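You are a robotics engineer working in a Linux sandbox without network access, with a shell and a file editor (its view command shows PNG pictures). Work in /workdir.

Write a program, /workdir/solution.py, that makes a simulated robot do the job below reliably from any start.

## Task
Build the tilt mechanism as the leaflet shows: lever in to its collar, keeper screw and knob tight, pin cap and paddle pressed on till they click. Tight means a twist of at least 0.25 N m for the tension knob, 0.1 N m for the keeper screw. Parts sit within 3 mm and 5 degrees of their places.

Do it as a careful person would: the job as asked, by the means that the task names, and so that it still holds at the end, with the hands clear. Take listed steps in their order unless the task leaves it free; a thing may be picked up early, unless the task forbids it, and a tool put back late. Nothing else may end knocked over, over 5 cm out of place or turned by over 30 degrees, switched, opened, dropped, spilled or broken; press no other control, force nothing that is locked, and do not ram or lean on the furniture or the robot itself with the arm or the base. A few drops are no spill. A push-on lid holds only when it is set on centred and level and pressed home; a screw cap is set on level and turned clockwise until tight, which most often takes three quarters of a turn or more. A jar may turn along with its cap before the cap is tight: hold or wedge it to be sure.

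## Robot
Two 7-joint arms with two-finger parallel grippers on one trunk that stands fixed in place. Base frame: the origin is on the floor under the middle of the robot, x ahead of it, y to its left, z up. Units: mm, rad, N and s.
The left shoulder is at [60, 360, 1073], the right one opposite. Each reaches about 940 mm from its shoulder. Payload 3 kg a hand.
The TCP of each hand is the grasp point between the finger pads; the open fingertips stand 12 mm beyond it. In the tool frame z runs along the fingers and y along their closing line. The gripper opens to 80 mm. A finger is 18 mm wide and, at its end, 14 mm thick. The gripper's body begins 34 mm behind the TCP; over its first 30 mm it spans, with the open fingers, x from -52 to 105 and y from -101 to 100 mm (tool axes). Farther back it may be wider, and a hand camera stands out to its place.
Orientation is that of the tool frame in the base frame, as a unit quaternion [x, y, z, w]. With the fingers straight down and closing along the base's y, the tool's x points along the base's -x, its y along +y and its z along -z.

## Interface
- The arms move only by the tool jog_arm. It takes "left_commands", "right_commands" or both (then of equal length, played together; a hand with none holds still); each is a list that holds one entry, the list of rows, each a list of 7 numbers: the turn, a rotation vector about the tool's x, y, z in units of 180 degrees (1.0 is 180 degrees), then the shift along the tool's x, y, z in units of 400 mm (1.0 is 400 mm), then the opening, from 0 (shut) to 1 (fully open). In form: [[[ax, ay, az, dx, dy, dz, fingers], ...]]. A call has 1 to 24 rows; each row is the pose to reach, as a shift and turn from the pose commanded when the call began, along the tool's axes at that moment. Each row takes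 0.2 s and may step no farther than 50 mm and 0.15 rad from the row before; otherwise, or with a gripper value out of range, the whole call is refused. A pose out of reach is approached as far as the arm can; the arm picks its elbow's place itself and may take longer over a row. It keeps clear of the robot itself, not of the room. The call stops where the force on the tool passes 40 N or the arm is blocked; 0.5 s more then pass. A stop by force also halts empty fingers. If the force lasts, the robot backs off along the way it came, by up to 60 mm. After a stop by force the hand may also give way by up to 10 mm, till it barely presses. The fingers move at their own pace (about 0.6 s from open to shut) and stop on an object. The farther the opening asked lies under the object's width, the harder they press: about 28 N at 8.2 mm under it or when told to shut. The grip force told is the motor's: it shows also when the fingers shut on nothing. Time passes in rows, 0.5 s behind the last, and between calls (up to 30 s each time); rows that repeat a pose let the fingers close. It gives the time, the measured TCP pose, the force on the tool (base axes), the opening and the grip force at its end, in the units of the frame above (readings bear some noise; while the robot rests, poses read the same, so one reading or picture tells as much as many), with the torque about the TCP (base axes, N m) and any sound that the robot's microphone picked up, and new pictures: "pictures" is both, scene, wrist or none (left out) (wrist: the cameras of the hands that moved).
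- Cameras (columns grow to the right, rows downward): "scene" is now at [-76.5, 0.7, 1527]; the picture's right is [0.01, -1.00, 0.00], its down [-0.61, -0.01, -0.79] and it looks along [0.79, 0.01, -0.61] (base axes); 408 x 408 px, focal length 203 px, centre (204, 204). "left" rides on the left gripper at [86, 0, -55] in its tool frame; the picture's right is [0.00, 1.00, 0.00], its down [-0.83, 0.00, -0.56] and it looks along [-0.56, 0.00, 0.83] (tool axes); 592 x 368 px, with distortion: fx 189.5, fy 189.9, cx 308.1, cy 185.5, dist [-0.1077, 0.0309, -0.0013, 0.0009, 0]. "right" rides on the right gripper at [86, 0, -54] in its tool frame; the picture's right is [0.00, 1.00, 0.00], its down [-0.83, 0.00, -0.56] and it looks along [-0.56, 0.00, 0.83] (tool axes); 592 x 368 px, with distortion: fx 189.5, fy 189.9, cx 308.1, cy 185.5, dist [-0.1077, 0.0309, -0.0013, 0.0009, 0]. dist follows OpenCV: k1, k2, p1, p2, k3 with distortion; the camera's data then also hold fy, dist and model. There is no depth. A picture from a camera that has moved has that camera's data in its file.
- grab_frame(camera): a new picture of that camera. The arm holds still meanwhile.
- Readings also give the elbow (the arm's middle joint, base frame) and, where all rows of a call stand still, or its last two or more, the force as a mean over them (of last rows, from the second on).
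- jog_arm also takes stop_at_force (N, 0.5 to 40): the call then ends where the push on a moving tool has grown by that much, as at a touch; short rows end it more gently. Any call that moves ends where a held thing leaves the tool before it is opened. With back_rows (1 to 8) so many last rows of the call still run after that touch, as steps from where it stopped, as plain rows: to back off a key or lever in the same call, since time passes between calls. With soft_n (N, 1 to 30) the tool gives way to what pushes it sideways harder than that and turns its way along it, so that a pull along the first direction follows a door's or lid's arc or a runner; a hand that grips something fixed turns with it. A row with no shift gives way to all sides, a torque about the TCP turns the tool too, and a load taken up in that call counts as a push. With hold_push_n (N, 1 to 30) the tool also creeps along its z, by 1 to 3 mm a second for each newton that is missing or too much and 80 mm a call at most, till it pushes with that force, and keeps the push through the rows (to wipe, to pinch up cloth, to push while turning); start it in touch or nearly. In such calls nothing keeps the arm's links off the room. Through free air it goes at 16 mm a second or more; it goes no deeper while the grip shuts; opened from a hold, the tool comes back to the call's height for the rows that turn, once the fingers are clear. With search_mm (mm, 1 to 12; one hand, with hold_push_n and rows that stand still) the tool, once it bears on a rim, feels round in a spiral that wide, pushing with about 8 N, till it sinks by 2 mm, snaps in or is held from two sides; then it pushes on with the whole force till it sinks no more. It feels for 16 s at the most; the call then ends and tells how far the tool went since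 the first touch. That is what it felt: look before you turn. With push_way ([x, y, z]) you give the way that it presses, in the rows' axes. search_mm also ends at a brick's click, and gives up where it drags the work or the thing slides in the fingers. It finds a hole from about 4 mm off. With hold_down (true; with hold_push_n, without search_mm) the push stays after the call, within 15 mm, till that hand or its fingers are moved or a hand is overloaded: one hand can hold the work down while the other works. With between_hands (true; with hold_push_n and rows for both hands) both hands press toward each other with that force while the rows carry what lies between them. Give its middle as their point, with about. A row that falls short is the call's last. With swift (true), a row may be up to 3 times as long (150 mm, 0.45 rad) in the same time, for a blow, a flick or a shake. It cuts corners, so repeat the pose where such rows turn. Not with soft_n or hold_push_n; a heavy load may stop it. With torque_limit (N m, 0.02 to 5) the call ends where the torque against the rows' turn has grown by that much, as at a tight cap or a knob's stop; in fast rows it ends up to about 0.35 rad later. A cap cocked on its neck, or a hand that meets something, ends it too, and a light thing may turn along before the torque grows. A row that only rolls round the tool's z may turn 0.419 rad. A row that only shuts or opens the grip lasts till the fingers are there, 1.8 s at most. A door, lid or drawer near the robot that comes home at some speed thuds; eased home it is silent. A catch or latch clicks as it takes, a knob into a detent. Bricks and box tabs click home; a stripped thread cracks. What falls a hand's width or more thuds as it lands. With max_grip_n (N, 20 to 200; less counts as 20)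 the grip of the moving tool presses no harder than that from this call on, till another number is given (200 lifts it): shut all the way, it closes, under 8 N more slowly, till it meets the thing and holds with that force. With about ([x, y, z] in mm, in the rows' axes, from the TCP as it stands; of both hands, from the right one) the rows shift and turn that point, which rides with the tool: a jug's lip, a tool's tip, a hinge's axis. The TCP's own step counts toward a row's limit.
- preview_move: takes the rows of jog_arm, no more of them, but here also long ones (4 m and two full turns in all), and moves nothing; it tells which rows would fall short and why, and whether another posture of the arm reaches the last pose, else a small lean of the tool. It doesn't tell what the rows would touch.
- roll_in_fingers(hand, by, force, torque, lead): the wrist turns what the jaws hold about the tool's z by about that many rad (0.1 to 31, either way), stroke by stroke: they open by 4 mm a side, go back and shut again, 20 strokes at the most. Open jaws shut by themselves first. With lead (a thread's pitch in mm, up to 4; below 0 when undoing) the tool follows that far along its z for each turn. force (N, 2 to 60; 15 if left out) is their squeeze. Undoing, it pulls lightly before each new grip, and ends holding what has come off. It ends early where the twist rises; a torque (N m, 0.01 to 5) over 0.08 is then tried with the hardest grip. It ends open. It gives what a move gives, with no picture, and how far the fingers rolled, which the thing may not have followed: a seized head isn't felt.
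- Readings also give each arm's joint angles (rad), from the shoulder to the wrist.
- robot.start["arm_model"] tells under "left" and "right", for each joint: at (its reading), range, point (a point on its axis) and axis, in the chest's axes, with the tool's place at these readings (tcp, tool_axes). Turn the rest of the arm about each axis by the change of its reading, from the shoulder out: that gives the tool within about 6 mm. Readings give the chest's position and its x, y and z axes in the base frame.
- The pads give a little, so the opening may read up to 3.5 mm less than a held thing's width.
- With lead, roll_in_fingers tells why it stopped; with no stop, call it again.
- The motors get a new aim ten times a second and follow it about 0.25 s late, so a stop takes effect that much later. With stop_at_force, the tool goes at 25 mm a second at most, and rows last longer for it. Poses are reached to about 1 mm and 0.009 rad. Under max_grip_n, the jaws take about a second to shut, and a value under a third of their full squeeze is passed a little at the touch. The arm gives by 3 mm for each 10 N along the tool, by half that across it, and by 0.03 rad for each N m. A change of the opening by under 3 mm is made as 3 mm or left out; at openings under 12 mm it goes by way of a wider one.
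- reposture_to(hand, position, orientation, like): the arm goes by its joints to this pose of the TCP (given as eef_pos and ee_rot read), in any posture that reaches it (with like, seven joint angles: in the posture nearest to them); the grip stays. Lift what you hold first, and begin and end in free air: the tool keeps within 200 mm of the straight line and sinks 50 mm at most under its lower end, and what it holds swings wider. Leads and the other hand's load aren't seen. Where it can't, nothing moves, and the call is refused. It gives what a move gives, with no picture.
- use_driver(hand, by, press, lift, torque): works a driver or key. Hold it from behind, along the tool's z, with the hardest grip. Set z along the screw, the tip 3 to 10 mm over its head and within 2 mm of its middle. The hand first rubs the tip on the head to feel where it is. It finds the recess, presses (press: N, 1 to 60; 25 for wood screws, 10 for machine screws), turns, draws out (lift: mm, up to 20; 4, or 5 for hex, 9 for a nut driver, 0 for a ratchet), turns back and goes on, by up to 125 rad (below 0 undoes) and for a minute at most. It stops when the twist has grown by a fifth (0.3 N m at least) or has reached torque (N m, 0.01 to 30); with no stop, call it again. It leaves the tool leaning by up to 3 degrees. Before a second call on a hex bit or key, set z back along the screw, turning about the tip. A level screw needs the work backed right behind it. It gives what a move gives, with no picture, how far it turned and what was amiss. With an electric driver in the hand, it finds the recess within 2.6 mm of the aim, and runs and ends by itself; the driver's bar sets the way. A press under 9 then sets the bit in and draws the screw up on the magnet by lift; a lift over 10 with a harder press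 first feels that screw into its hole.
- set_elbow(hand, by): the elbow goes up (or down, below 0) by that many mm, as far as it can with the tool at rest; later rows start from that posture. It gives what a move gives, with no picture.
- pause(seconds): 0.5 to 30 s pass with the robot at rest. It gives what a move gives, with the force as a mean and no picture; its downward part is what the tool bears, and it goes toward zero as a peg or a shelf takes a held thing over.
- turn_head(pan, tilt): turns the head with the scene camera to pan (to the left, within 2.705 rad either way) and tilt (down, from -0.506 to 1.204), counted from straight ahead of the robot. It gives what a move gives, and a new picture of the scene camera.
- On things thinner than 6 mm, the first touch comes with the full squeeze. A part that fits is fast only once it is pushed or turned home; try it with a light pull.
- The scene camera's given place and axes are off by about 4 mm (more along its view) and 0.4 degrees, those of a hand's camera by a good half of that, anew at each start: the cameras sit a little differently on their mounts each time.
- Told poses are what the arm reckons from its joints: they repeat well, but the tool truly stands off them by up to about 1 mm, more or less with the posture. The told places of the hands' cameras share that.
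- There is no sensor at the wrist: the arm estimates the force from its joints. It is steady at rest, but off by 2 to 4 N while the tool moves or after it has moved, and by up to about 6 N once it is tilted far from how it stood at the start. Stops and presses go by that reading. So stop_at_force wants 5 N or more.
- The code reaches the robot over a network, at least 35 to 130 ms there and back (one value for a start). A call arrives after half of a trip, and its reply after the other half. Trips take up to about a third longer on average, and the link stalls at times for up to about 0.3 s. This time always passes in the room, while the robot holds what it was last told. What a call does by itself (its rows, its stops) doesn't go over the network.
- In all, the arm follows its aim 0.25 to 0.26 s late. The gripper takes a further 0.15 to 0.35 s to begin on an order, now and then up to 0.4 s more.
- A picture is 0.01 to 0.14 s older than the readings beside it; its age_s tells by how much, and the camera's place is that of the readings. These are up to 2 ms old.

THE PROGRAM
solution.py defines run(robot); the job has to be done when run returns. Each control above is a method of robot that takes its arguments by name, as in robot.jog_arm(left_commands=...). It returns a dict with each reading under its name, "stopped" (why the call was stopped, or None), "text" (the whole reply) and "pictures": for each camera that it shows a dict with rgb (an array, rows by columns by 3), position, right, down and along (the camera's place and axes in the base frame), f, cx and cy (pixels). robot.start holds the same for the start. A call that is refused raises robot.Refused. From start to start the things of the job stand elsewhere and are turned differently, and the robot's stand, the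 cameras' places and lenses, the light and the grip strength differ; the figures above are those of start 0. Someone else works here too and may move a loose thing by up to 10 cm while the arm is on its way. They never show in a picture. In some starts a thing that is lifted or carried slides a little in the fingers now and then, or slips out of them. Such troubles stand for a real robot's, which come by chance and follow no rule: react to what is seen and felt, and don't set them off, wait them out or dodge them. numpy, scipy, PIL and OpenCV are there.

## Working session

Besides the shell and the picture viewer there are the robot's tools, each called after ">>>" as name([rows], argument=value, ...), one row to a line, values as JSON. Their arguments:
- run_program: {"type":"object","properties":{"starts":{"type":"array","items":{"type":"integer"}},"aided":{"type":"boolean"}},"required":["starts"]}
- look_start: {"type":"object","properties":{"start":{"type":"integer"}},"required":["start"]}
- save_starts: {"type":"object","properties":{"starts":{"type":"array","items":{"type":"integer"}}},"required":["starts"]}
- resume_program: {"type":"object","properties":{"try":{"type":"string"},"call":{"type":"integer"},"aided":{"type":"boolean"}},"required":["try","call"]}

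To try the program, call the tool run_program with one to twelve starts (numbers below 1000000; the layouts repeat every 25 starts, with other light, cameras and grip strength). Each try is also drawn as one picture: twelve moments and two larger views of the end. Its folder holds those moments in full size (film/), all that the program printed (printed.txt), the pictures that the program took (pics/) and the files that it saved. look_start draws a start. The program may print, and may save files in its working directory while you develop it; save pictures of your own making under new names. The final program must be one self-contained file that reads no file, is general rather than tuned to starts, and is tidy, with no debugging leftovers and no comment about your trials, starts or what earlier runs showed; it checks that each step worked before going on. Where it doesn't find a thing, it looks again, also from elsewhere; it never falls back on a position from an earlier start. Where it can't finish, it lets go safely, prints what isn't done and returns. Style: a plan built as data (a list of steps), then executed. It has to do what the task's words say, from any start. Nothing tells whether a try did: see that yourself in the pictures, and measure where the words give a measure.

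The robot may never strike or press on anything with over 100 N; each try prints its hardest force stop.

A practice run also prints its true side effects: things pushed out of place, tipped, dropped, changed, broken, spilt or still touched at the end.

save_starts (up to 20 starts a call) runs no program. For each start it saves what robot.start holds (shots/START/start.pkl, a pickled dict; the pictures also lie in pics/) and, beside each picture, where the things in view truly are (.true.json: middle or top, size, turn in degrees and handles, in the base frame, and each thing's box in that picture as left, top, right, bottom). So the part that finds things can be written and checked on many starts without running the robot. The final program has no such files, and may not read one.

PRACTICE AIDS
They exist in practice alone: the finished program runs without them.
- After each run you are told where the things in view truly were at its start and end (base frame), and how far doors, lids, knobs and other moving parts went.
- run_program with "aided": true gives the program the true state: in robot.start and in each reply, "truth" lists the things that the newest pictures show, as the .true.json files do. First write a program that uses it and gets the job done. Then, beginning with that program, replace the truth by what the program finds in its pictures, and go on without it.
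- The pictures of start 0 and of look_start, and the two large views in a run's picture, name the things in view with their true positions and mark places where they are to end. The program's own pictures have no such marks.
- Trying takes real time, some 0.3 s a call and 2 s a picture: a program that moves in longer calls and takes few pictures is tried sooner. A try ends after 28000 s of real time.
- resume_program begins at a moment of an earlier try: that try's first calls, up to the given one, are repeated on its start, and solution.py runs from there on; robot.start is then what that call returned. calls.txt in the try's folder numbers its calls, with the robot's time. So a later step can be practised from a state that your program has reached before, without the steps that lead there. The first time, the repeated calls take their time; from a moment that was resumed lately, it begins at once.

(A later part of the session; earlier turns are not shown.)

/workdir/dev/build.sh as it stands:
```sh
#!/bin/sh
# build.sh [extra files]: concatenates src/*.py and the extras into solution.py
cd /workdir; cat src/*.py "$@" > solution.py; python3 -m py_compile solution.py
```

```bash
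cd /workdir && cat dev/logx.py | head -120; cat dev/short.sh; ls runs | tail -30 | tr '\n' ' '
```

```text
# ================================================================ DEV LOGGER (not part of the final program)
import pickle, os, json, time, traceback, sys
_NAMES={'mechanism plate':'plate','rubber stop':'stop','rocker housing':'housing','pivot pin':'pin','tension spring':'spring','spring sleeve':'sleeve','spring washer':'washer','height lever':'lever','lever keeper':'keeper','short gas lift':'gas lift','pin cap':'cap','tension knob':'knob','height paddle':'paddle','cross screwdriver':'screwdriver','keeper screw':'screw'}
class _D: calls=0; pics=0; clock=0; truth={}; fresh=set(); f=None; bench=None; shots=[]; step=0
def _log(*a):
    if _D.f is None: _D.f=open('log.txt','a',buffering=1)
    _D.f.write('%4d %6.1f '%(_D.calls,_D.clock)+' '.join(str(x) for x in a)+'\n')
def _r(v,n=1): return np.round(np.asarray(v,float),n).tolist()
def _where(): return '>'.join(f.name for f in traceback.extract_stack()[:-2] if not f.name.startswith(('_','<')) and f.name not in('run','attempt','call','rows','line','main','wrapper'))[-70:]
def _err(name,pose):
    t=_D.truth.get(name)
    if t is None: return 'notruth'
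    e=apply(pose,SHAPES[name].middle)-np.array(t['centre'])
    s='err%s'%_r(e)
    if name in('plate','housing','keeper'): s+=' dyaw %.1f'%((heading(pose)-t['yaw']-(-90 if name=='keeper' else 90)+180)%360-180)
    return s+(' tilt %.0f'%t.get('tilt',0))+('' if name in _D.fresh else ' STALE')
def _rel(name):
    t,p=_D.truth.get(name),_D.truth.get('plate')
    if not t or not p: return ''
    P=shift(p['centre'][0],p['centre'][1],749)@turn(Z,p['yaw']+90)
    return 'true-in-plate %s want %s'%(_r(apply(inv(P),t['centre'])),_r(apply(SEATS[name],SHAPES[name].middle)) if name in SEATS else '')
_call=Hand.call
def _call2(self,control,**a):
    try: reply=_call(self,control,**a)
    finally: _D.calls+=1
    _D.clock=reply.get('clock',0)
    opts={k:(len(v[0]) if k.endswith('commands') else v) for k,v in a.items()}
    extra=[l for l in reply['text'].splitlines() if l.startswith('heard')] if control=='jog_arm' else [l for l in reply['text'].splitlines() if not l.startswith(('left_','right_','chest','head ','clock'))]
    _log(self.name[0],control[:4],str(opts).replace('_commands','').replace("'",'').replace('stop_at_force','saf'),'p',_r(self.pose[:3,3]),'z',_r(self.pose[:3,2],2),'F',_r(self.force),'op %.1f'%self.opening,
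         'q',_r(self.joints,1),'STOP:'+str(reply['stopped']) if reply['stopped'] else '',extra or '',_where())
    return reply
Hand.call=_call2
_track=Hand.track
def _track2(self,poses,stopped):
    _track(self,poses,stopped)
    if apart(poses[0],poses[-1])>.01:
        with open('track.txt','a') as f: f.write(json.dumps([_D.calls,self.name,bool(stopped),self.held,_r((poses[-1]-poses[-2])[:3,3],2),_r((self.pose-poses[-1])[:3,3],2),_r(rotvec(self.pose@inv(poses[-1])),2),_r(self.force),_r(self.doubt,2),round(apart(poses[0],poses[-1]),1)])+'\n')
Hand.track=_track2
def _look(self):
    reply=self.robot.grab_frame(camera=self.name); _D.calls+=1; _D.pics+=1; _D.clock=reply.get('clock',_D.clock)
    _D.fresh=set()
    for x in reply.get('truth') or []:
        n=_NAMES.get(x['name'],x['name']); _D.truth[n]=x; _D.fresh.add(n)
    pic=reply['pictures'][self.name]; self.pose=camera_pose(pic)@inv(self.lens); shot=Shot(pic,self); shot.no=_D.calls; B=_D.bench
    os.makedirs('shots',exist_ok=True)
    pickle.dump(dict(pic={**pic,'rgb':cv2.imencode('.png',np.asarray(pic['rgb'],np.uint8))[1]},hand=self.name,truth=dict(_D.truth),fresh=_D.fresh,state=_state(B)),open('shots/%04d.pkl'%_D.calls,'wb'))
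    _log(self.name[0],'LOOK',_where())
    return shot
Hand.look=_look
def _state(B):
    return dict(poses=dict(B.poses),mounted=dict(B.mounted),missing=dict(B.missing),watcher=B.watcher and B.watcher.name,homes=dict(B.homes),screw_tight=B.screw_tight,calls=_D.calls,step=_D.step,truth=dict(_D.truth),
        hands=[dict(mount=h.mount,wood=h.wood,held=h.held,grip=h.grip and dict(vars(h.grip)),sounds=list(h.sounds),barred=list(h.barred),aim=h.aim,asked=h.asked,doubt=h.doubt.copy(),move=h.move and (dict(vars(h.move.grip)),h.move.source),lens=h.lens,pose=h.pose,joints=h.joints,opening=h.opening) for h in B.hands])
_fit=fit
def fit(shape,pose,shots,slack,*a,**k):
    f=_fit(shape,pose,shots,slack,*a,**k); who=sys._getframe(1).f_code.co_name
    if who not in('examine','<listcomp>','find_board'):
        n=next(n for n,s in SHAPES.items() if s is shape)
        _log('  FIT',who,n,'shots',[getattr(s,'no',0) for s in shots],'sup %.2f n %d'%(f.support,f.count),'moved',_r(apply(f.pose,shape.middle)-apply(pose,shape.middle)),'turned',_r(rotvec(f.pose@inv(pose))),_err(n,f.pose))
    return f
_exam=Evidence.examine
def _exam2(self,name,pose):
    f=_exam(self,name,pose)
    if sys._getframe(1).f_code.co_name=='confirm': _log('  EXAM',name,'sup %.2f n %d'%(f.support,f.count),_err(name,f.pose))
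    return f
Evidence.examine=_exam2
_search=Evidence.search
def _search2(self,name,*a,**k):
    t=time.process_time(); fits=_search(self,name,*a,**k)
    _log('  SEARCH',name,' | '.join('%.2f %s'%(f.support,_err(name,f.pose)) for f in distinct(name,fits)[:3]),'cpu %.1f'%(time.process_time()-t))
    return fits
Evidence.search=_search2
_confirm=confirm
def confirm(B,name,pose):
    ok=_confirm(B,name,pose); _log('  CONFIRM',name,ok,_err(name,B.poses[name]) if ok else '', 'z',_r(B.poses[name][:3,2],2) if ok else ''); return ok
_pick=pick
def pick(B,m):
    _log('  PICK',m.name,m.hand.name,'grip',PARTS[m.name].grips.index(m.grip) if m.grip in PARTS[m.name].grips else 'S','w %.0f'%m.grip.width,'lean %.0f'%angle((m.source@m.grip.pose)[:3,2],-Z),'cost %.1f'%m.cost,'to',_r(m.target.pose[:3,3])); return _pick(B,m)
_seat=check_seat
def check_seat(B,h,name):
    try: return _seat(B,h,name)
    finally: _log('  SEAT',name,name in B.mounted,_rel(name))
_insert=insert
def insert(B,h,spin):
    name=h.held
    try: return _insert(B,h,spin)
    finally: _log('  INSERTED',name,name in B.mounted,'in seat frame',_r((inv(B.seat(name))@h.pose@inv(h.grip.pose))[:3,3]))
_seated=seated
def seated(B,name,shots):
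    p=_seated(B,name,shots); _log('  SEATED',name,p is not None,[s.no for s in shots],_rel(name)); return p
_ftip=find_tip
def find_tip(shot,length):
    t=_ftip(shot,length); _log('  TIP',None if t is None else _r(t),'op %.1f'%shot.opening); return t
_load=check_load
def check_load(B,h,shot):
    before=B.pose(h.held); _load(B,h,shot); _log('  LOAD',h.held,'moved',_r((B.pose(h.held)-before)[:3,3]),_err(h.held,B.pose(h.held)))
_cal=calibrate
def calibrate(h,*a):
    p=_cal(h,*a); _log('  MOUNT',h.name,_r(h.mount,2),'' if p is None else _err('plate',p)); return p
_tinit=Trouble.__init__
def _tinit2(self,*a): _tinit(self,*a); _log('TROUBLE',*a,_where())
Trouble.__init__=_tinit2
_carry=attempt
def attempt(B,action,*a):
    _D.bench=B; k=next((i for i,p in enumerate(PLAN) if p[1] is action and p[2:]==a),-1)
    _log('==== STEP',k,action.__name__,*(a if k>=0 else ()),'cpu %.0f'%time.process_time())
    if k>=0:
        _D.step=k
        if not os.path.exists('state%02d.pkl'%k): pickle.dump(_state(B),open('state%02d.pkl'%k,'wb'))
    if _D.step>_CFG.get('until',99): raise SystemExit
    return _carry(B,action,*a)
_CFG=json.load(open('/workdir/tmp/cfg.json')) if os.path.exists('/workdir/tmp/cfg.json') else {}
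_binit=Bench.__init__
def _binit2(B,robot):
    if 'state' in _CFG:
        first=pickle.load(open(_CFG['start'],'rb'))
        for k in('arm_model','pictures'): robot.start[k]=first[k]
    else: pickle.dump({k:robot.start[k] for k in robot.start},open('start.pkl','wb'))
    _binit(B,robot); _D.bench=B
short () 
{ 
    sed 's/ q \[[^]]*\]//; s/STOP:stopped in row \([0-9]*\) ([a-z]* hand): /ST\1 /; s/the force on the tool changed by as much as was asked; the commanded pose now lies on the row.s line, as far along as the tool got/touch/; s/mount>bring>//; s/ jog_//' | cut -c1-${1:-190}
}
031_start6 031_start7 031_start8 031_start9 032_start12 032_start13 032_start14 032_start15 032_start16 032_start17 032_start18 032_start19 032_start2 032_start4 032_start5 032_start8 033_start10 033_start11 033_start12 033_start13 033_start14 033_start15 033_start18 033_start3 033_start4 033_start8 034_start12 035_start12 036_start12 037_start12 
```

```bash
cd /workdir && sh dev/build.sh dev/logx.py && ls tmp/cfg.json 2>&1; df -h /workdir | tail -1; du -sh runs
```

```text
ls: cannot access 'tmp/cfg.json': No such file or directory
/dev/vda        252G  6.8G   75G   9% /
5.2G	runs
```

>>> run_program(starts=[25,26,27,28,29,30,31,32,33,34,35,36], aided=true)

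```text
start 25: the program ran to its end; ended at 1409 s after 547 calls; force stops 0; side effects: none; picture: runs/038_start25/film.png
truly, at the start (base frame, mm): mechanism plate middle [790.0, 40.0, 790.0], turned -90.0 degrees; rubber stop middle [793.0, 190.0, 756.0], turned -55.0 degrees; rocker housing middle [883.0, 233.0, 787.0], turned 175.0 degrees; pivot pin middle [626.0, 321.0, 763.0], turned -180.0 degrees; tension spring middle [742.0, 238.0, 769.0], turned -172.0 degrees; spring sleeve middle [668.0, 465.0, 764.0], turned -113.0 degrees; spring washer middle [755.0, 325.0, 758.0], turned -90.0 degrees; height lever middle [621.0, -190.0, 763.0], turned -180.0 degrees; lever keeper middle [678.0, -375.0, 769.0], turned 100.0 degrees; short gas lift middle [682.0, -240.0, 777.0], turned 0.0 degrees; pin cap middle [793.0, -341.0, 757.0], turned -54.0 degrees; tension knob middle [799.0, 399.0, 770.0], turned 126.0 degrees; keeper screw middle [626.0, -462.0, 744.0], turned 16.0 degrees; height paddle middle [763.0, -249.0, 757.0], turned 97.0 degrees; cross screwdriver middle [835.0, -250.0, 764.0], turned -90.0 degrees; mechanism parts board middle [760.0, 0.0, 757.0], turned -90.0 degrees
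truly, at the end (base frame, mm): mechanism plate middle [690.0, 54.0, 790.0], turned -99.0 degrees; rocker housing middle [705.0, 51.0, 808.0], turned -99.0 degrees; pivot pin middle [696.0, 55.0, 791.0], turned -9.0 degrees; tension spring middle [754.0, 43.0, 794.0], turned 164.0 degrees; spring sleeve middle [754.0, 43.0, 793.0], turned 29.0 degrees; spring washer middle [754.0, 43.0, 816.0], turned -144.0 degrees; height lever middle [634.0, -6.0, 799.0], turned 166.0 degrees; lever keeper middle [625.0, 19.0, 808.0], turned -101.0 degrees; short gas lift middle [670.0, 57.0, 921.0], turned -39.0 degrees; pin cap middle [689.0, 11.0, 791.0], turned 171.0 degrees; tension knob middle [754.0, 44.0, 840.0], turned 51.0 degrees; keeper screw middle [609.0, 22.0, 804.0], turned -3.0 degrees; height paddle middle [614.0, -131.0, 797.0], turned 27.0 degrees
18 The tilt mechanism is built.

start 26: the program ran to its end; ended at 1347 s after 534 calls; force stops 0; side effects: none; picture: runs/038_start26/film.png
truly, at the start (base frame, mm): mechanism plate middle [787.0, 156.0, 790.0], turned -91.0 degrees; rubber stop middle [672.0, 409.0, 756.0], turned 87.0 degrees; rocker housing middle [745.0, 308.0, 787.0], turned -94.0 degrees; pivot pin middle [628.0, 440.0, 763.0], turned 179.0 degrees; tension spring middle [833.0, 404.0, 769.0], turned -6.0 degrees; spring sleeve middle [731.0, 504.0, 767.0], turned -91.0 degrees; spring washer middle [757.0, 442.0, 758.0], turned -91.0 degrees; height lever middle [614.0, -71.0, 763.0], turned 179.0 degrees; lever keeper middle [735.0, -237.0, 769.0], turned -179.0 degrees; short gas lift middle [674.0, -122.0, 777.0], turned -1.0 degrees; pin cap middle [697.0, -251.0, 757.0], turned -127.0 degrees;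 tension knob middle [573.0, 552.0, 765.0], turned -74.0 degrees; keeper screw middle [664.0, -312.0, 753.0], turned 12.0 degrees; height paddle middle [755.0, -132.0, 757.0], turned 93.0 degrees; cross screwdriver middle [827.0, -135.0, 764.0], turned -91.0 degrees; mechanism parts board middle [756.0, 117.0, 757.0], turned -91.0 degrees
truly, at the end (base frame, mm): mechanism plate middle [688.0, 172.0, 790.0], turned -101.0 degrees; rocker housing middle [702.0, 169.0, 808.0], turned -101.0 degrees; tension spring middle [751.0, 160.0, 794.0], turned -47.0 degrees; spring sleeve middle [752.0, 160.0, 793.0], turned -11.0 degrees; spring washer middle [751.0, 160.0, 816.0], turned -100.0 degrees; height lever middle [630.0, 113.0, 799.0], turned 166.0 degrees; lever keeper middle [622.0, 139.0, 808.0], turned -101.0 degrees; short gas lift middle [668.0, 176.0, 921.0], turned 11.0 degrees; pin cap middle [686.0, 130.0, 791.0], turned -11.0 degrees; tension knob middle [752.0, 160.0, 840.0], turned -142.0 degrees; keeper screw middle [606.0, 142.0, 804.0], turned -90.0 degrees; height paddle middle [607.0, -12.0, 797.0], turned 63.0 degrees
18 The tilt mechanism is built.

start 27: the program ran to its end; ended at 1703 s after 668 calls; force stops 0; side effects: none; picture: runs/038_start27/film.png
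truly, at the start (base frame, mm): mechanism plate middle [798.0, 141.0, 790.0], turned -89.0 degrees; rubber stop middle [837.0, 315.0, 756.0], turned -48.0 degrees; rocker housing middle [701.0, 299.0, 787.0], turned -89.0 degrees; pivot pin middle [630.0, 419.0, 763.0], turned -179.0 degrees; tension spring middle [845.0, 413.0, 769.0], turned -106.0 degrees; spring sleeve middle [703.0, 543.0, 767.0], turned -46.0 degrees; spring washer middle [759.0, 425.0, 758.0], turned -89.0 degrees; height lever middle [632.0, -92.0, 763.0], turned -179.0 degrees; lever keeper middle [740.0, 9.0, 769.0], turned -149.0 degrees; short gas lift middle [694.0, -141.0, 777.0], turned 1.0 degrees; pin cap middle [732.0, -282.0, 757.0], turned 96.0 degrees; tension knob middle [788.0, 497.0, 770.0], turned -55.0 degrees; keeper screw middle [614.0, -334.0, 753.0], turned 26.0 degrees; height paddle middle [775.0, -149.0, 757.0], turned 95.0 degrees; cross screwdriver middle [847.0, -149.0, 764.0], turned -89.0 degrees; mechanism parts board middle [769.0, 100.0, 757.0], turned -89.0 degrees
truly, at the end (base frame, mm): mechanism plate middle [698.0, 152.0, 790.0], turned -100.0 degrees; rocker housing middle [713.0, 150.0, 808.0], turned -100.0 degrees; tension spring middle [763.0, 141.0, 794.0], turned -110.0 degrees; spring sleeve middle [763.0, 140.0, 792.0], turned 118.0 degrees; spring washer middle [761.0, 141.0, 816.0], turned 127.0 degrees; height lever middle [642.0, 92.0, 799.0], turned -8.0 degrees; lever keeper middle [633.0, 118.0, 808.0], turned -100.0 degrees; short gas lift middle [693.0, -141.0, 777.0], turned 1.0 degrees; pin cap middle [697.0, 109.0, 791.0], turned 171.0 degrees; tension knob middle [762.0, 141.0, 840.0], turned -105.0 degrees; keeper screw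 middle [617.0, 120.0, 809.0], turned -116.0 degrees; height paddle middle [775.0, -149.0, 757.0], turned 88.0 degrees
1   trouble: the left hand did not get through: stopped in row 1 (left hand): the force on the tool changed by as much as was asked; the commanded pose now lies on the row's line, as far along as the tool got
10   trouble: the knob is not down and tight
10   trouble: the knob is not down and tight
11   trouble: the lever is not in its seat
14   trouble: the keeper screw is not down and tight (the bit has found no recess)
14   trouble: the keeper screw is not down and tight (the bit has found no recess)
14   trouble: the keeper screw is not down and tight (the screwdriver has slid in the fingers)
14   trouble: the keeper screw is not down and tight (the bit has found no recess)
14   trouble: the keeper screw is not down and tight (the bit has slid off the head)
18 Not done: tighten the keeper screw; put the screwdriver back; press the paddle on; stand the gas lift in the socket; take the hands away

start 28: the program ran to its end; ended at 1636 s after 567 calls; force stops 0; side effects: none; picture: runs/038_start28/film.png
truly, at the start (base frame, mm): mechanism plate middle [778.0, 61.0, 790.0], turned 86.0 degrees; rubber stop middle [829.0, 363.0, 756.0], turned 136.0 degrees; rocker housing middle [701.0, 205.0, 787.0], turned -91.0 degrees; pivot pin middle [634.0, 327.0, 763.0], turned 179.0 degrees; tension spring middle [823.0, 274.0, 769.0], turned -175.0 degrees; spring sleeve middle [854.0, 440.0, 767.0], turned 24.0 degrees; spring washer middle [763.0, 328.0, 758.0], turned -91.0 degrees; height lever middle [619.0, -184.0, 763.0], turned 179.0 degrees; lever keeper middle [721.0, -398.0, 769.0], turned -110.0 degrees;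 short gas lift middle [679.0, -235.0, 777.0], turned -1.0 degrees; pin cap middle [750.0, -346.0, 757.0], turned -91.0 degrees; tension knob middle [617.0, 430.0, 770.0], turned -41.0 degrees; keeper screw middle [552.0, -212.0, 744.0], turned -31.0 degrees; height paddle middle [760.0, -246.0, 757.0], turned 92.0 degrees; mechanism parts board middle [762.0, 3.0, 757.0], turned -91.0 degrees; cross screwdriver middle [832.0, -248.0, 764.0], turned -91.0 degrees
truly, at the end (base frame, mm): mechanism plate middle [693.0, 60.0, 790.0], turned -101.0 degrees; rocker housing middle [707.0, 57.0, 808.0], turned -102.0 degrees; pivot pin middle [700.0, 60.0, 791.0], turned 169.0 degrees; tension spring middle [757.0, 47.0, 794.0], turned 163.0 degrees; spring sleeve middle [757.0, 47.0, 792.0], turned -107.0 degrees; spring washer middle [756.0, 47.0, 816.0], turned -111.0 degrees; height lever middle [635.0, 1.0, 799.0], turned 165.0 degrees; lever keeper middle [627.0, 27.0, 808.0], turned -102.0 degrees; short gas lift middle [678.0, -235.0, 777.0], turned -1.0 degrees; pin cap middle [691.0, 17.0, 791.0], turned 172.0 degrees; tension knob middle [757.0, 47.0, 840.0], turned -75.0 degrees; keeper screw middle [611.0, 30.0, 805.0], turned 61.0 degrees; height paddle middle [760.0, -246.0, 757.0], turned 100.0 degrees
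10   trouble: the left hand did not get through: stopped in row 3 (left hand): the force on the tool changed by as much as was asked; the commanded pose now lies on the row's line, as far along as the tool got
14   trouble: the keeper screw is not down and tight (the bit has found no recess)
14   trouble: the keeper screw is not down and tight (the bit has found no recess)
14   trouble: the keeper screw is not down and tight (the bit has found no recess)
14   trouble: the keeper screw is not down and tight (the bit has slid off the head)
14   trouble: the keeper screw is not down and tight (the bit has slid off the head)
18 Not done: tighten the keeper screw; put the screwdriver back; press the paddle on; stand the gas lift in the socket; take the hands away

start 29: the program ran to its end; ended at 1189 s after 626 calls; force stops 0; side effects: tilt sleeve is still touched; picture: runs/038_start29/film.png
truly, at the start (base frame, mm): mechanism plate middle [797.0, 143.0, 790.0], turned -89.0 degrees; rubber stop middle [677.0, 261.0, 756.0], turned -46.0 degrees; rocker housing middle [711.0, 320.0, 787.0], turned -89.0 degrees; pivot pin middle [627.0, 421.0, 763.0], turned -179.0 degrees; tension spring middle [823.0, 278.0, 769.0], turned -116.0 degrees; spring sleeve middle [801.0, 515.0, 767.0], turned -76.0 degrees; spring washer middle [756.0, 427.0, 758.0], turned -89.0 degrees; height lever middle [632.0, -90.0, 763.0], turned -179.0 degrees; lever keeper middle [713.0, -304.0, 769.0], turned -89.0 degrees; short gas lift middle [695.0, -139.0, 777.0], turned 1.0 degrees; pin cap middle [815.0, -296.0, 757.0], turned 156.0 degrees; tension knob middle [601.0, 508.0, 770.0], turned -87.0 degrees; keeper screw middle [776.0, -359.0, 748.0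], turned -107.0 degrees; height paddle middle [776.0, -146.0, 757.0], turned 95.0 degrees; mechanism parts board middle [768.0, 103.0, 757.0], turned -89.0 degrees; cross screwdriver middle [848.0, -146.0, 764.0], turned -89.0 degrees
truly, at the end (base frame, mm): mechanism plate middle [698.0, 156.0, 790.0], turned -99.0 degrees; rocker housing middle [712.0, 153.0, 808.0], turned -99.0 degrees; tension spring middle [761.0, 145.0, 794.0], turned -49.0 degrees; spring sleeve middle [470.0, 420.0, 1013.0], turned -104.0 degrees; spring washer middle [757.0, 427.0, 758.0], turned -89.0 degrees; height lever middle [632.0, -90.0, 763.0], turned -179.0 degrees; lever keeper middle [713.0, -304.0, 769.0], turned -89.0 degrees; short gas lift middle [694.0, -139.0, 777.0], turned 1.0 degrees; pin cap middle [697.0, 113.0, 791.0], turned -9.0 degrees; tension knob middle [618.0, 639.0, 761.0], turned -41.0 degrees; keeper screw middle [776.0, -359.0, 748.0], turned -107.0 degrees; height paddle middle [776.0, -146.0, 757.0], turned 88.0 degrees
3   trouble: the left hand did not get through: stopped in row 8 (left hand): the held thing left the tool; the commanded pose is now the measured one
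8   trouble: the sleeve did not stay in the left hand
8   trouble: the sleeve is not to be found
8   trouble: the sleeve is not to be found
8   trouble: the sleeve is not to be found
8   trouble: the sleeve is not to be found
18 Not done: set the sleeve over the spring; lay the washer on the spring; screw the tension knob on tight; push the lever in to its collar; set the keeper over the lever; set the keeper screw in its hole; tighten the keeper screw; put the screwdriver back; press the paddle on; stand the gas lift in the socket; take the hands away

start 30: the program ran to its end; ended at 1393 s after 557 calls; force stops 0; side effects: none; picture: runs/038_start30/film.png
truly, at the start (base frame, mm): mechanism plate middle [801.0, 56.0, 790.0], turned 90.0 degrees; rubber stop middle [872.0, 332.0, 756.0], turned 140.0 degrees; rocker housing middle [704.0, 193.0, 787.0], turned -91.0 degrees; pivot pin middle [636.0, 315.0, 763.0], turned 179.0 degrees; tension spring middle [890.0, 245.0, 769.0], turned -18.0 degrees; spring sleeve middle [611.0, 455.0, 764.0], turned -32.0 degrees; spring washer middle [765.0, 317.0, 758.0], turned -91.0 degrees; height lever middle [625.0, -196.0, 763.0], turned 179.0 degrees; lever keeper middle [737.0, -393.0, 769.0], turned -27.0 degrees; short gas lift middle [686.0, -247.0, 777.0], turned 0.0 degrees; pin cap middle [780.0, -404.0, 757.0], turned -160.0 degrees; tension knob middle [764.0, 434.0, 770.0], turned -114.0 degrees; keeper screw middle [617.0, -352.0, 753.0], turned 146.0 degrees; height paddle middle [767.0, -257.0, 757.0], turned 94.0 degrees
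truly, at the end (base frame, mm): mechanism plate middle [696.0, 47.0, 790.0], turned -101.0 degrees; rocker housing middle [711.0, 45.0, 808.0], turned -101.0 degrees; pivot pin middle [703.0, 48.0, 791.0], turned 169.0 degrees; tension spring middle [761.0, 35.0, 794.0], turned -55.0 degrees; spring sleeve middle [761.0, 34.0, 792.0], turned 119.0 degrees; spring washer middle [760.0, 35.0, 816.0], turned -146.0 degrees; height lever middle [639.0, -12.0, 799.0], turned 165.0 degrees; lever keeper middle [631.0, 14.0, 808.0], turned -101.0 degrees; short gas lift middle [677.0, 51.0, 921.0], turned -19.0 degrees; pin cap middle [695.0, 5.0, 791.0], turned -10.0 degrees; tension knob middle [760.0, 35.0, 840.0], turned 179.0 degrees; keeper screw middle [614.0, 17.0, 804.0], turned -155.0 degrees; height paddle middle [616.0, -137.0, 797.0], turned 137.0 degrees
18 The tilt mechanism is built.

start 31: the program ran to its end; ended at 1541 s after 586 calls; force stops 0; side effects: none; picture: runs/038_start31/film.png
truly, at the start (base frame, mm): mechanism plate middle [790.0, 90.0, 790.0], turned -90.0 degrees; rubber stop middle [666.0, 316.0, 756.0], turned -2.0 degrees; rocker housing middle [695.0, 250.0, 787.0], turned -90.0 degrees; pivot pin middle [626.0, 371.0, 763.0], turned -180.0 degrees; tension spring middle [805.0, 368.0, 769.0], turned -98.0 degrees; spring sleeve middle [839.0, 483.0, 767.0], turned 41.0 degrees; spring washer middle [755.0, 375.0, 758.0], turned -90.0 degrees; height lever middle [621.0, -140.0, 763.0], turned -180.0 degrees; lever keeper middle [793.0, -112.0, 769.0], turned 176.0 degrees; short gas lift middle [682.0, -190.0, 777.0], turned 0.0 degrees; pin cap middle [780.0, -302.0, 757.0], turned 22.0 degrees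; tension knob middle [662.0, 516.0, 765.0], turned 74.0 degrees; keeper screw middle [577.0, -279.0, 744.0], turned 148.0 degrees; height paddle middle [763.0, -199.0, 757.0], turned 94.0 degrees; mechanism parts board middle [760.0, 50.0, 757.0], turned -90.0 degrees; cross screwdriver middle [835.0, -200.0, 764.0], turned -90.0 degrees
truly, at the end (base frame, mm): mechanism plate middle [688.0, 104.0, 790.0], turned -100.0 degrees; rocker housing middle [703.0, 102.0, 808.0], turned -100.0 degrees; pivot pin middle [695.0, 105.0, 791.0], turned -10.0 degrees; tension spring middle [752.0, 93.0, 794.0], turned -138.0 degrees; spring sleeve middle [752.0, 93.0, 793.0], turned -89.0 degrees; spring washer middle [752.0, 93.0, 816.0], turned -116.0 degrees; height lever middle [631.0, 45.0, 799.0], turned 166.0 degrees; lever keeper middle [623.0, 70.0, 808.0], turned -101.0 degrees; short gas lift middle [669.0, 108.0, 921.0], turned -3.0 degrees; pin cap middle [687.0, 62.0, 791.0], turned 170.0 degrees; tension knob middle [752.0, 93.0, 840.0], turned -18.0 degrees; keeper screw middle [606.0, 73.0, 804.0], turned -30.0 degrees; height paddle middle [609.0, -80.0, 797.0], turned 56.0 degrees
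14   trouble: the keeper screw is not down and tight (the bit has found no recess)
18 The tilt mechanism is built.

start 32: the program ran to its end; ended at 1453 s after 605 calls; force stops 0; side effects: none; picture: runs/038_start32/film.png
truly, at the start (base frame, mm): mechanism plate middle [790.0, 40.0, 790.0], turned -90.0 degrees; rubber stop middle [875.0, 160.0, 756.0], turned -20.0 degrees; rocker housing middle [728.0, 210.0, 787.0], turned -120.0 degrees; pivot pin middle [626.0, 321.0, 763.0], turned -180.0 degrees; tension spring middle [685.0, 328.0, 769.0], turned -90.0 degrees; spring sleeve middle [650.0, 423.0, 767.0], turned -44.0 degrees; spring washer middle [755.0, 325.0, 758.0], turned -90.0 degrees; height lever middle [621.0, -190.0, 763.0], turned -180.0 degrees; lever keeper middle [694.0, -386.0, 769.0], turned 63.0 degrees; short gas lift middle [682.0, -240.0, 777.0], turned 0.0 degrees; pin cap middle [766.0, -178.0, 757.0], turned 175.0 degrees; tension knob middle [847.0, 422.0, 770.0], turned -44.0 degrees; height paddle middle [763.0, -249.0, 757.0], turned 94.0 degrees; mechanism parts board middle [760.0, 0.0, 757.0], turned -90.0 degrees; cross screwdriver middle [835.0, -250.0, 764.0], turned -90.0 degrees
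truly, at the end (base frame, mm): mechanism plate middle [690.0, 53.0, 790.0], turned -100.0 degrees; rocker housing middle [705.0, 51.0, 808.0], turned -100.0 degrees; pivot pin middle [696.0, 54.0, 791.0], turned 170.0 degrees; tension spring middle [754.0, 43.0, 794.0], turned -129.0 degrees; spring sleeve middle [755.0, 42.0, 793.0], turned 96.0 degrees; spring washer middle [753.0, 42.0, 816.0], turned -114.0 degrees; height lever middle [634.0, -7.0, 799.0], turned 166.0 degrees; lever keeper middle [625.0, 17.0, 808.0], turned -101.0 degrees; short gas lift middle [670.0, 57.0, 921.0], turned -40.0 degrees; pin cap middle [689.0, 11.0, 791.0], turned -10.0 degrees; tension knob middle [754.0, 42.0, 840.0], turned -148.0 degrees; keeper screw middle [608.0, 21.0, 804.0], turned -170.0 degrees; height paddle middle [613.0, -133.0, 797.0], turned 4.0 degrees
truly, parts that move: spares box inner wall turns from 90 (shut) to 0 (open) degrees: 0 at the start, 0 to 0 on the way, 0 at the end
18 The tilt mechanism is built.

start 33: the program ran to its end; ended at 1510 s after 598 calls; force stops 0; side effects: none; picture: runs/038_start33/film.png
truly, at the start (base frame, mm): mechanism plate middle [822.0, 128.0, 790.0], turned -91.0 degrees; rubber stop middle [822.0, 295.0, 756.0], turned -95.0 degrees; rocker housing middle [695.0, 300.0, 787.0], turned -90.0 degrees; pivot pin middle [626.0, 421.0, 763.0], turned -180.0 degrees; tension spring middle [836.0, 383.0, 769.0], turned 147.0 degrees; spring sleeve middle [633.0, 523.0, 767.0], turned 38.0 degrees; spring washer middle [755.0, 425.0, 758.0], turned -90.0 degrees; height lever middle [621.0, -90.0, 763.0], turned -180.0 degrees; lever keeper middle [688.0, -281.0, 769.0], turned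 87.0 degrees; short gas lift middle [682.0, -140.0, 777.0], turned 0.0 degrees; pin cap middle [775.0, -82.0, 757.0], turned -156.0 degrees; tension knob middle [762.0, 538.0, 770.0], turned 33.0 degrees; height paddle middle [763.0, -149.0, 757.0], turned 96.0 degrees; cross screwdriver middle [835.0, -150.0, 764.0], turned -90.0 degrees; mechanism parts board middle [760.0, 100.0, 757.0], turned -90.0 degrees
truly, at the end (base frame, mm): mechanism plate middle [689.0, 154.0, 790.0], turned -100.0 degrees; rocker housing middle [704.0, 152.0, 808.0], turned -100.0 degrees; tension spring middle [754.0, 144.0, 794.0], turned 106.0 degrees; spring sleeve middle [755.0, 144.0, 793.0], turned 164.0 degrees; spring washer middle [753.0, 143.0, 816.0], turned -121.0 degrees; height lever middle [632.0, 95.0, 799.0], turned -6.0 degrees; lever keeper middle [623.0, 120.0, 808.0], turned -101.0 degrees; short gas lift middle [670.0, 158.0, 921.0], turned 12.0 degrees; pin cap middle [688.0, 111.0, 791.0], turned -10.0 degrees; tension knob middle [753.0, 143.0, 840.0], turned -83.0 degrees; keeper screw middle [608.0, 123.0, 804.0], turned 177.0 degrees; height paddle middle [610.0, -30.0, 797.0], turned 157.0 degrees
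1   trouble: the plate is not at the place for the work
10   trouble: the knob is no longer where it was
18 The tilt mechanism is built.

start 34: the program ran to its end; ended at 1625 s after 664 calls; force stops 0; side effects: none; picture: runs/038_start34/film.png
truly, at the start (base frame, mm): mechanism plate middle [790.0, 90.0, 790.0], turned -90.0 degrees; rubber stop middle [687.0, 220.0, 756.0], turned -64.0 degrees; rocker housing middle [858.0, 242.0, 787.0], turned -96.0 degrees; pivot pin middle [626.0, 371.0, 763.0], turned -180.0 degrees; tension spring middle [810.0, 378.0, 769.0], turned 109.0 degrees; spring sleeve middle [576.0, 263.0, 765.0], turned -79.0 degrees; spring washer middle [755.0, 375.0, 758.0], turned -90.0 degrees; height lever middle [621.0, -140.0, 763.0], turned -180.0 degrees; lever keeper middle [687.0, -321.0, 769.0], turned 103.0 degrees; short gas lift middle [682.0, -190.0, 777.0], turned 0.0 degrees; pin cap middle [787.0, -136.0, 757.0], turned -179.0 degrees; tension knob middle [787.0, 462.0, 770.0], turned -113.0 degrees; height paddle middle [763.0, -199.0, 757.0], turned 96.0 degrees
truly, at the end (base frame, mm): mechanism plate middle [692.0, 104.0, 790.0], turned -99.0 degrees; rocker housing middle [706.0, 102.0, 808.0], turned -99.0 degrees; pivot pin middle [698.0, 104.0, 791.0], turned 170.0 degrees; spring sleeve middle [757.0, 94.0, 792.0], turned -166.0 degrees; spring washer middle [755.0, 93.0, 816.0], turned -173.0 degrees; height lever middle [635.0, 44.0, 799.0], turned 167.0 degrees; lever keeper middle [627.0, 70.0, 808.0], turned -100.0 degrees; short gas lift middle [684.0, -184.0, 776.0], turned 1.0 degrees; pin cap middle [691.0, 61.0, 791.0], turned -9.0 degrees; tension knob middle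 [756.0, 93.0, 840.0], turned -176.0 degrees; keeper screw middle [610.0, 72.0, 804.0], turned 148.0 degrees; height paddle middle [615.0, -82.0, 797.0], turned 161.0 degrees
6   trouble: the right hand did not get through: stopped in row 9 (right hand): the held thing left the tool; the commanded pose is now the measured one
17   trouble: the gas lift does not go in
17   trouble: the right hand did not get hold of the gas lift
17   trouble: the right hand did not get hold of the gas lift
17   trouble: the right hand did not get hold of the gas lift
17   trouble: the right hand did not get hold of the gas lift
18 Not done: stand the gas lift in the socket; take the hands away

start 35: the program ran to its end; ended at 1725 s after 732 calls; force stops 0; side effects: none; picture: runs/038_start35/film.png
truly, at the start (base frame, mm): mechanism plate middle [838.0, 19.0, 790.0], turned -170.0 degrees; rubber stop middle [656.0, 120.0, 756.0], turned -17.0 degrees; rocker housing middle [695.0, 200.0, 787.0], turned -90.0 degrees; pivot pin middle [626.0, 321.0, 763.0], turned -180.0 degrees; tension spring middle [820.0, 357.0, 769.0], turned 137.0 degrees; spring sleeve middle [672.0, 445.0, 767.0], turned 139.0 degrees; spring washer middle [755.0, 325.0, 758.0], turned -90.0 degrees; height lever middle [621.0, -190.0, 763.0], turned -180.0 degrees; lever keeper middle [765.0, -408.0, 769.0], turned -44.0 degrees; short gas lift middle [682.0, -240.0, 777.0], turned 0.0 degrees; pin cap middle [781.0, -342.0, 757.0], turned -54.0 degrees; tension knob middle [753.0, 405.0, 770.0], turned -90.0 degrees; keeper screw middle [572.0, -258.0, 744.0], turned 90.0 degrees; height paddle middle [763.0, -249.0, 757.0], turned 97.0 degrees; cross screwdriver middle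 [835.0, -250.0, 764.0], turned -90.0 degrees; mechanism parts board middle [760.0, 0.0, 757.0], turned -90.0 degrees
truly, at the end (base frame, mm): mechanism plate middle [690.0, 55.0, 790.0], turned -100.0 degrees; rocker housing middle [705.0, 53.0, 808.0], turned -100.0 degrees; pivot pin middle [696.0, 56.0, 791.0], turned 171.0 degrees; tension spring middle [755.0, 45.0, 794.0], turned 157.0 degrees; spring sleeve middle [756.0, 44.0, 792.0], turned -50.0 degrees; spring washer middle [754.0, 45.0, 816.0], turned -40.0 degrees; height lever middle [634.0, -5.0, 799.0], turned 167.0 degrees; lever keeper middle [625.0, 20.0, 808.0], turned -100.0 degrees; short gas lift middle [670.0, 59.0, 921.0], turned -46.0 degrees; pin cap middle [689.0, 12.0, 791.0], turned 171.0 degrees; tension knob middle [754.0, 44.0, 840.0], turned 168.0 degrees; keeper screw middle [609.0, 23.0, 804.0], turned -154.0 degrees; height paddle middle [613.0, -130.0, 797.0], turned 159.0 degrees
13   trouble: the screw does not go in
13   trouble: the screw does not go in
18 The tilt mechanism is built.

start 36: the program ran to its end; ended at 1451 s after 582 calls; force stops 0; side effects: none; picture: runs/038_start36/film.png
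truly, at the start (base frame, mm): mechanism plate middle [855.0, 19.0, 790.0], turned 176.0 degrees; rubber stop middle [703.0, 32.0, 756.0], turned 122.0 degrees; rocker housing middle [656.0, 186.0, 787.0], turned -102.0 degrees; pivot pin middle [626.0, 321.0, 763.0], turned -180.0 degrees; tension spring middle [818.0, 260.0, 769.0], turned 159.0 degrees; spring sleeve middle [714.0, 437.0, 767.0], turned 169.0 degrees; spring washer middle [755.0, 325.0, 758.0], turned -90.0 degrees; height lever middle [621.0, -190.0, 763.0], turned -180.0 degrees; lever keeper middle [770.0, -401.0, 769.0], turned 139.0 degrees; short gas lift middle [682.0, -240.0, 777.0], turned 1.0 degrees; pin cap middle [793.0, -318.0, 757.0], turned 147.0 degrees; tension knob middle [851.0, 419.0, 770.0], turned -132.0 degrees; keeper screw middle [704.0, -443.0, 753.0], turned 60.0 degrees; height paddle middle [763.0, -249.0, 757.0], turned 98.0 degrees; cross screwdriver middle [835.0, -250.0, 764.0], turned -90.0 degrees; mechanism parts board middle [760.0, 0.0, 757.0], turned -90.0 degrees
truly, at the end (base frame, mm): mechanism plate middle [690.0, 53.0, 790.0], turned -100.0 degrees; rocker housing middle [705.0, 51.0, 808.0], turned -99.0 degrees; pivot pin middle [697.0, 54.0, 791.0], turned -10.0 degrees; tension spring middle [755.0, 43.0, 794.0], turned 138.0 degrees; spring sleeve middle [756.0, 42.0, 792.0], turned -20.0 degrees; spring washer middle [754.0, 42.0, 816.0], turned -115.0 degrees; height lever middle [634.0, -7.0, 799.0], turned 167.0 degrees; lever keeper middle [625.0, 18.0, 808.0], turned -100.0 degrees; short gas lift middle [671.0, 56.0, 921.0], turned -45.0 degrees; pin cap middle [689.0, 11.0, 791.0], turned -10.0 degrees; tension knob middle [754.0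, 42.0, 840.0], turned 91.0 degrees; keeper screw middle [609.0, 21.0, 804.0], turned 172.0 degrees; height paddle middle [613.0, -132.0, 797.0], turned 7.0 degrees
18 The tilt mechanism is built.
```

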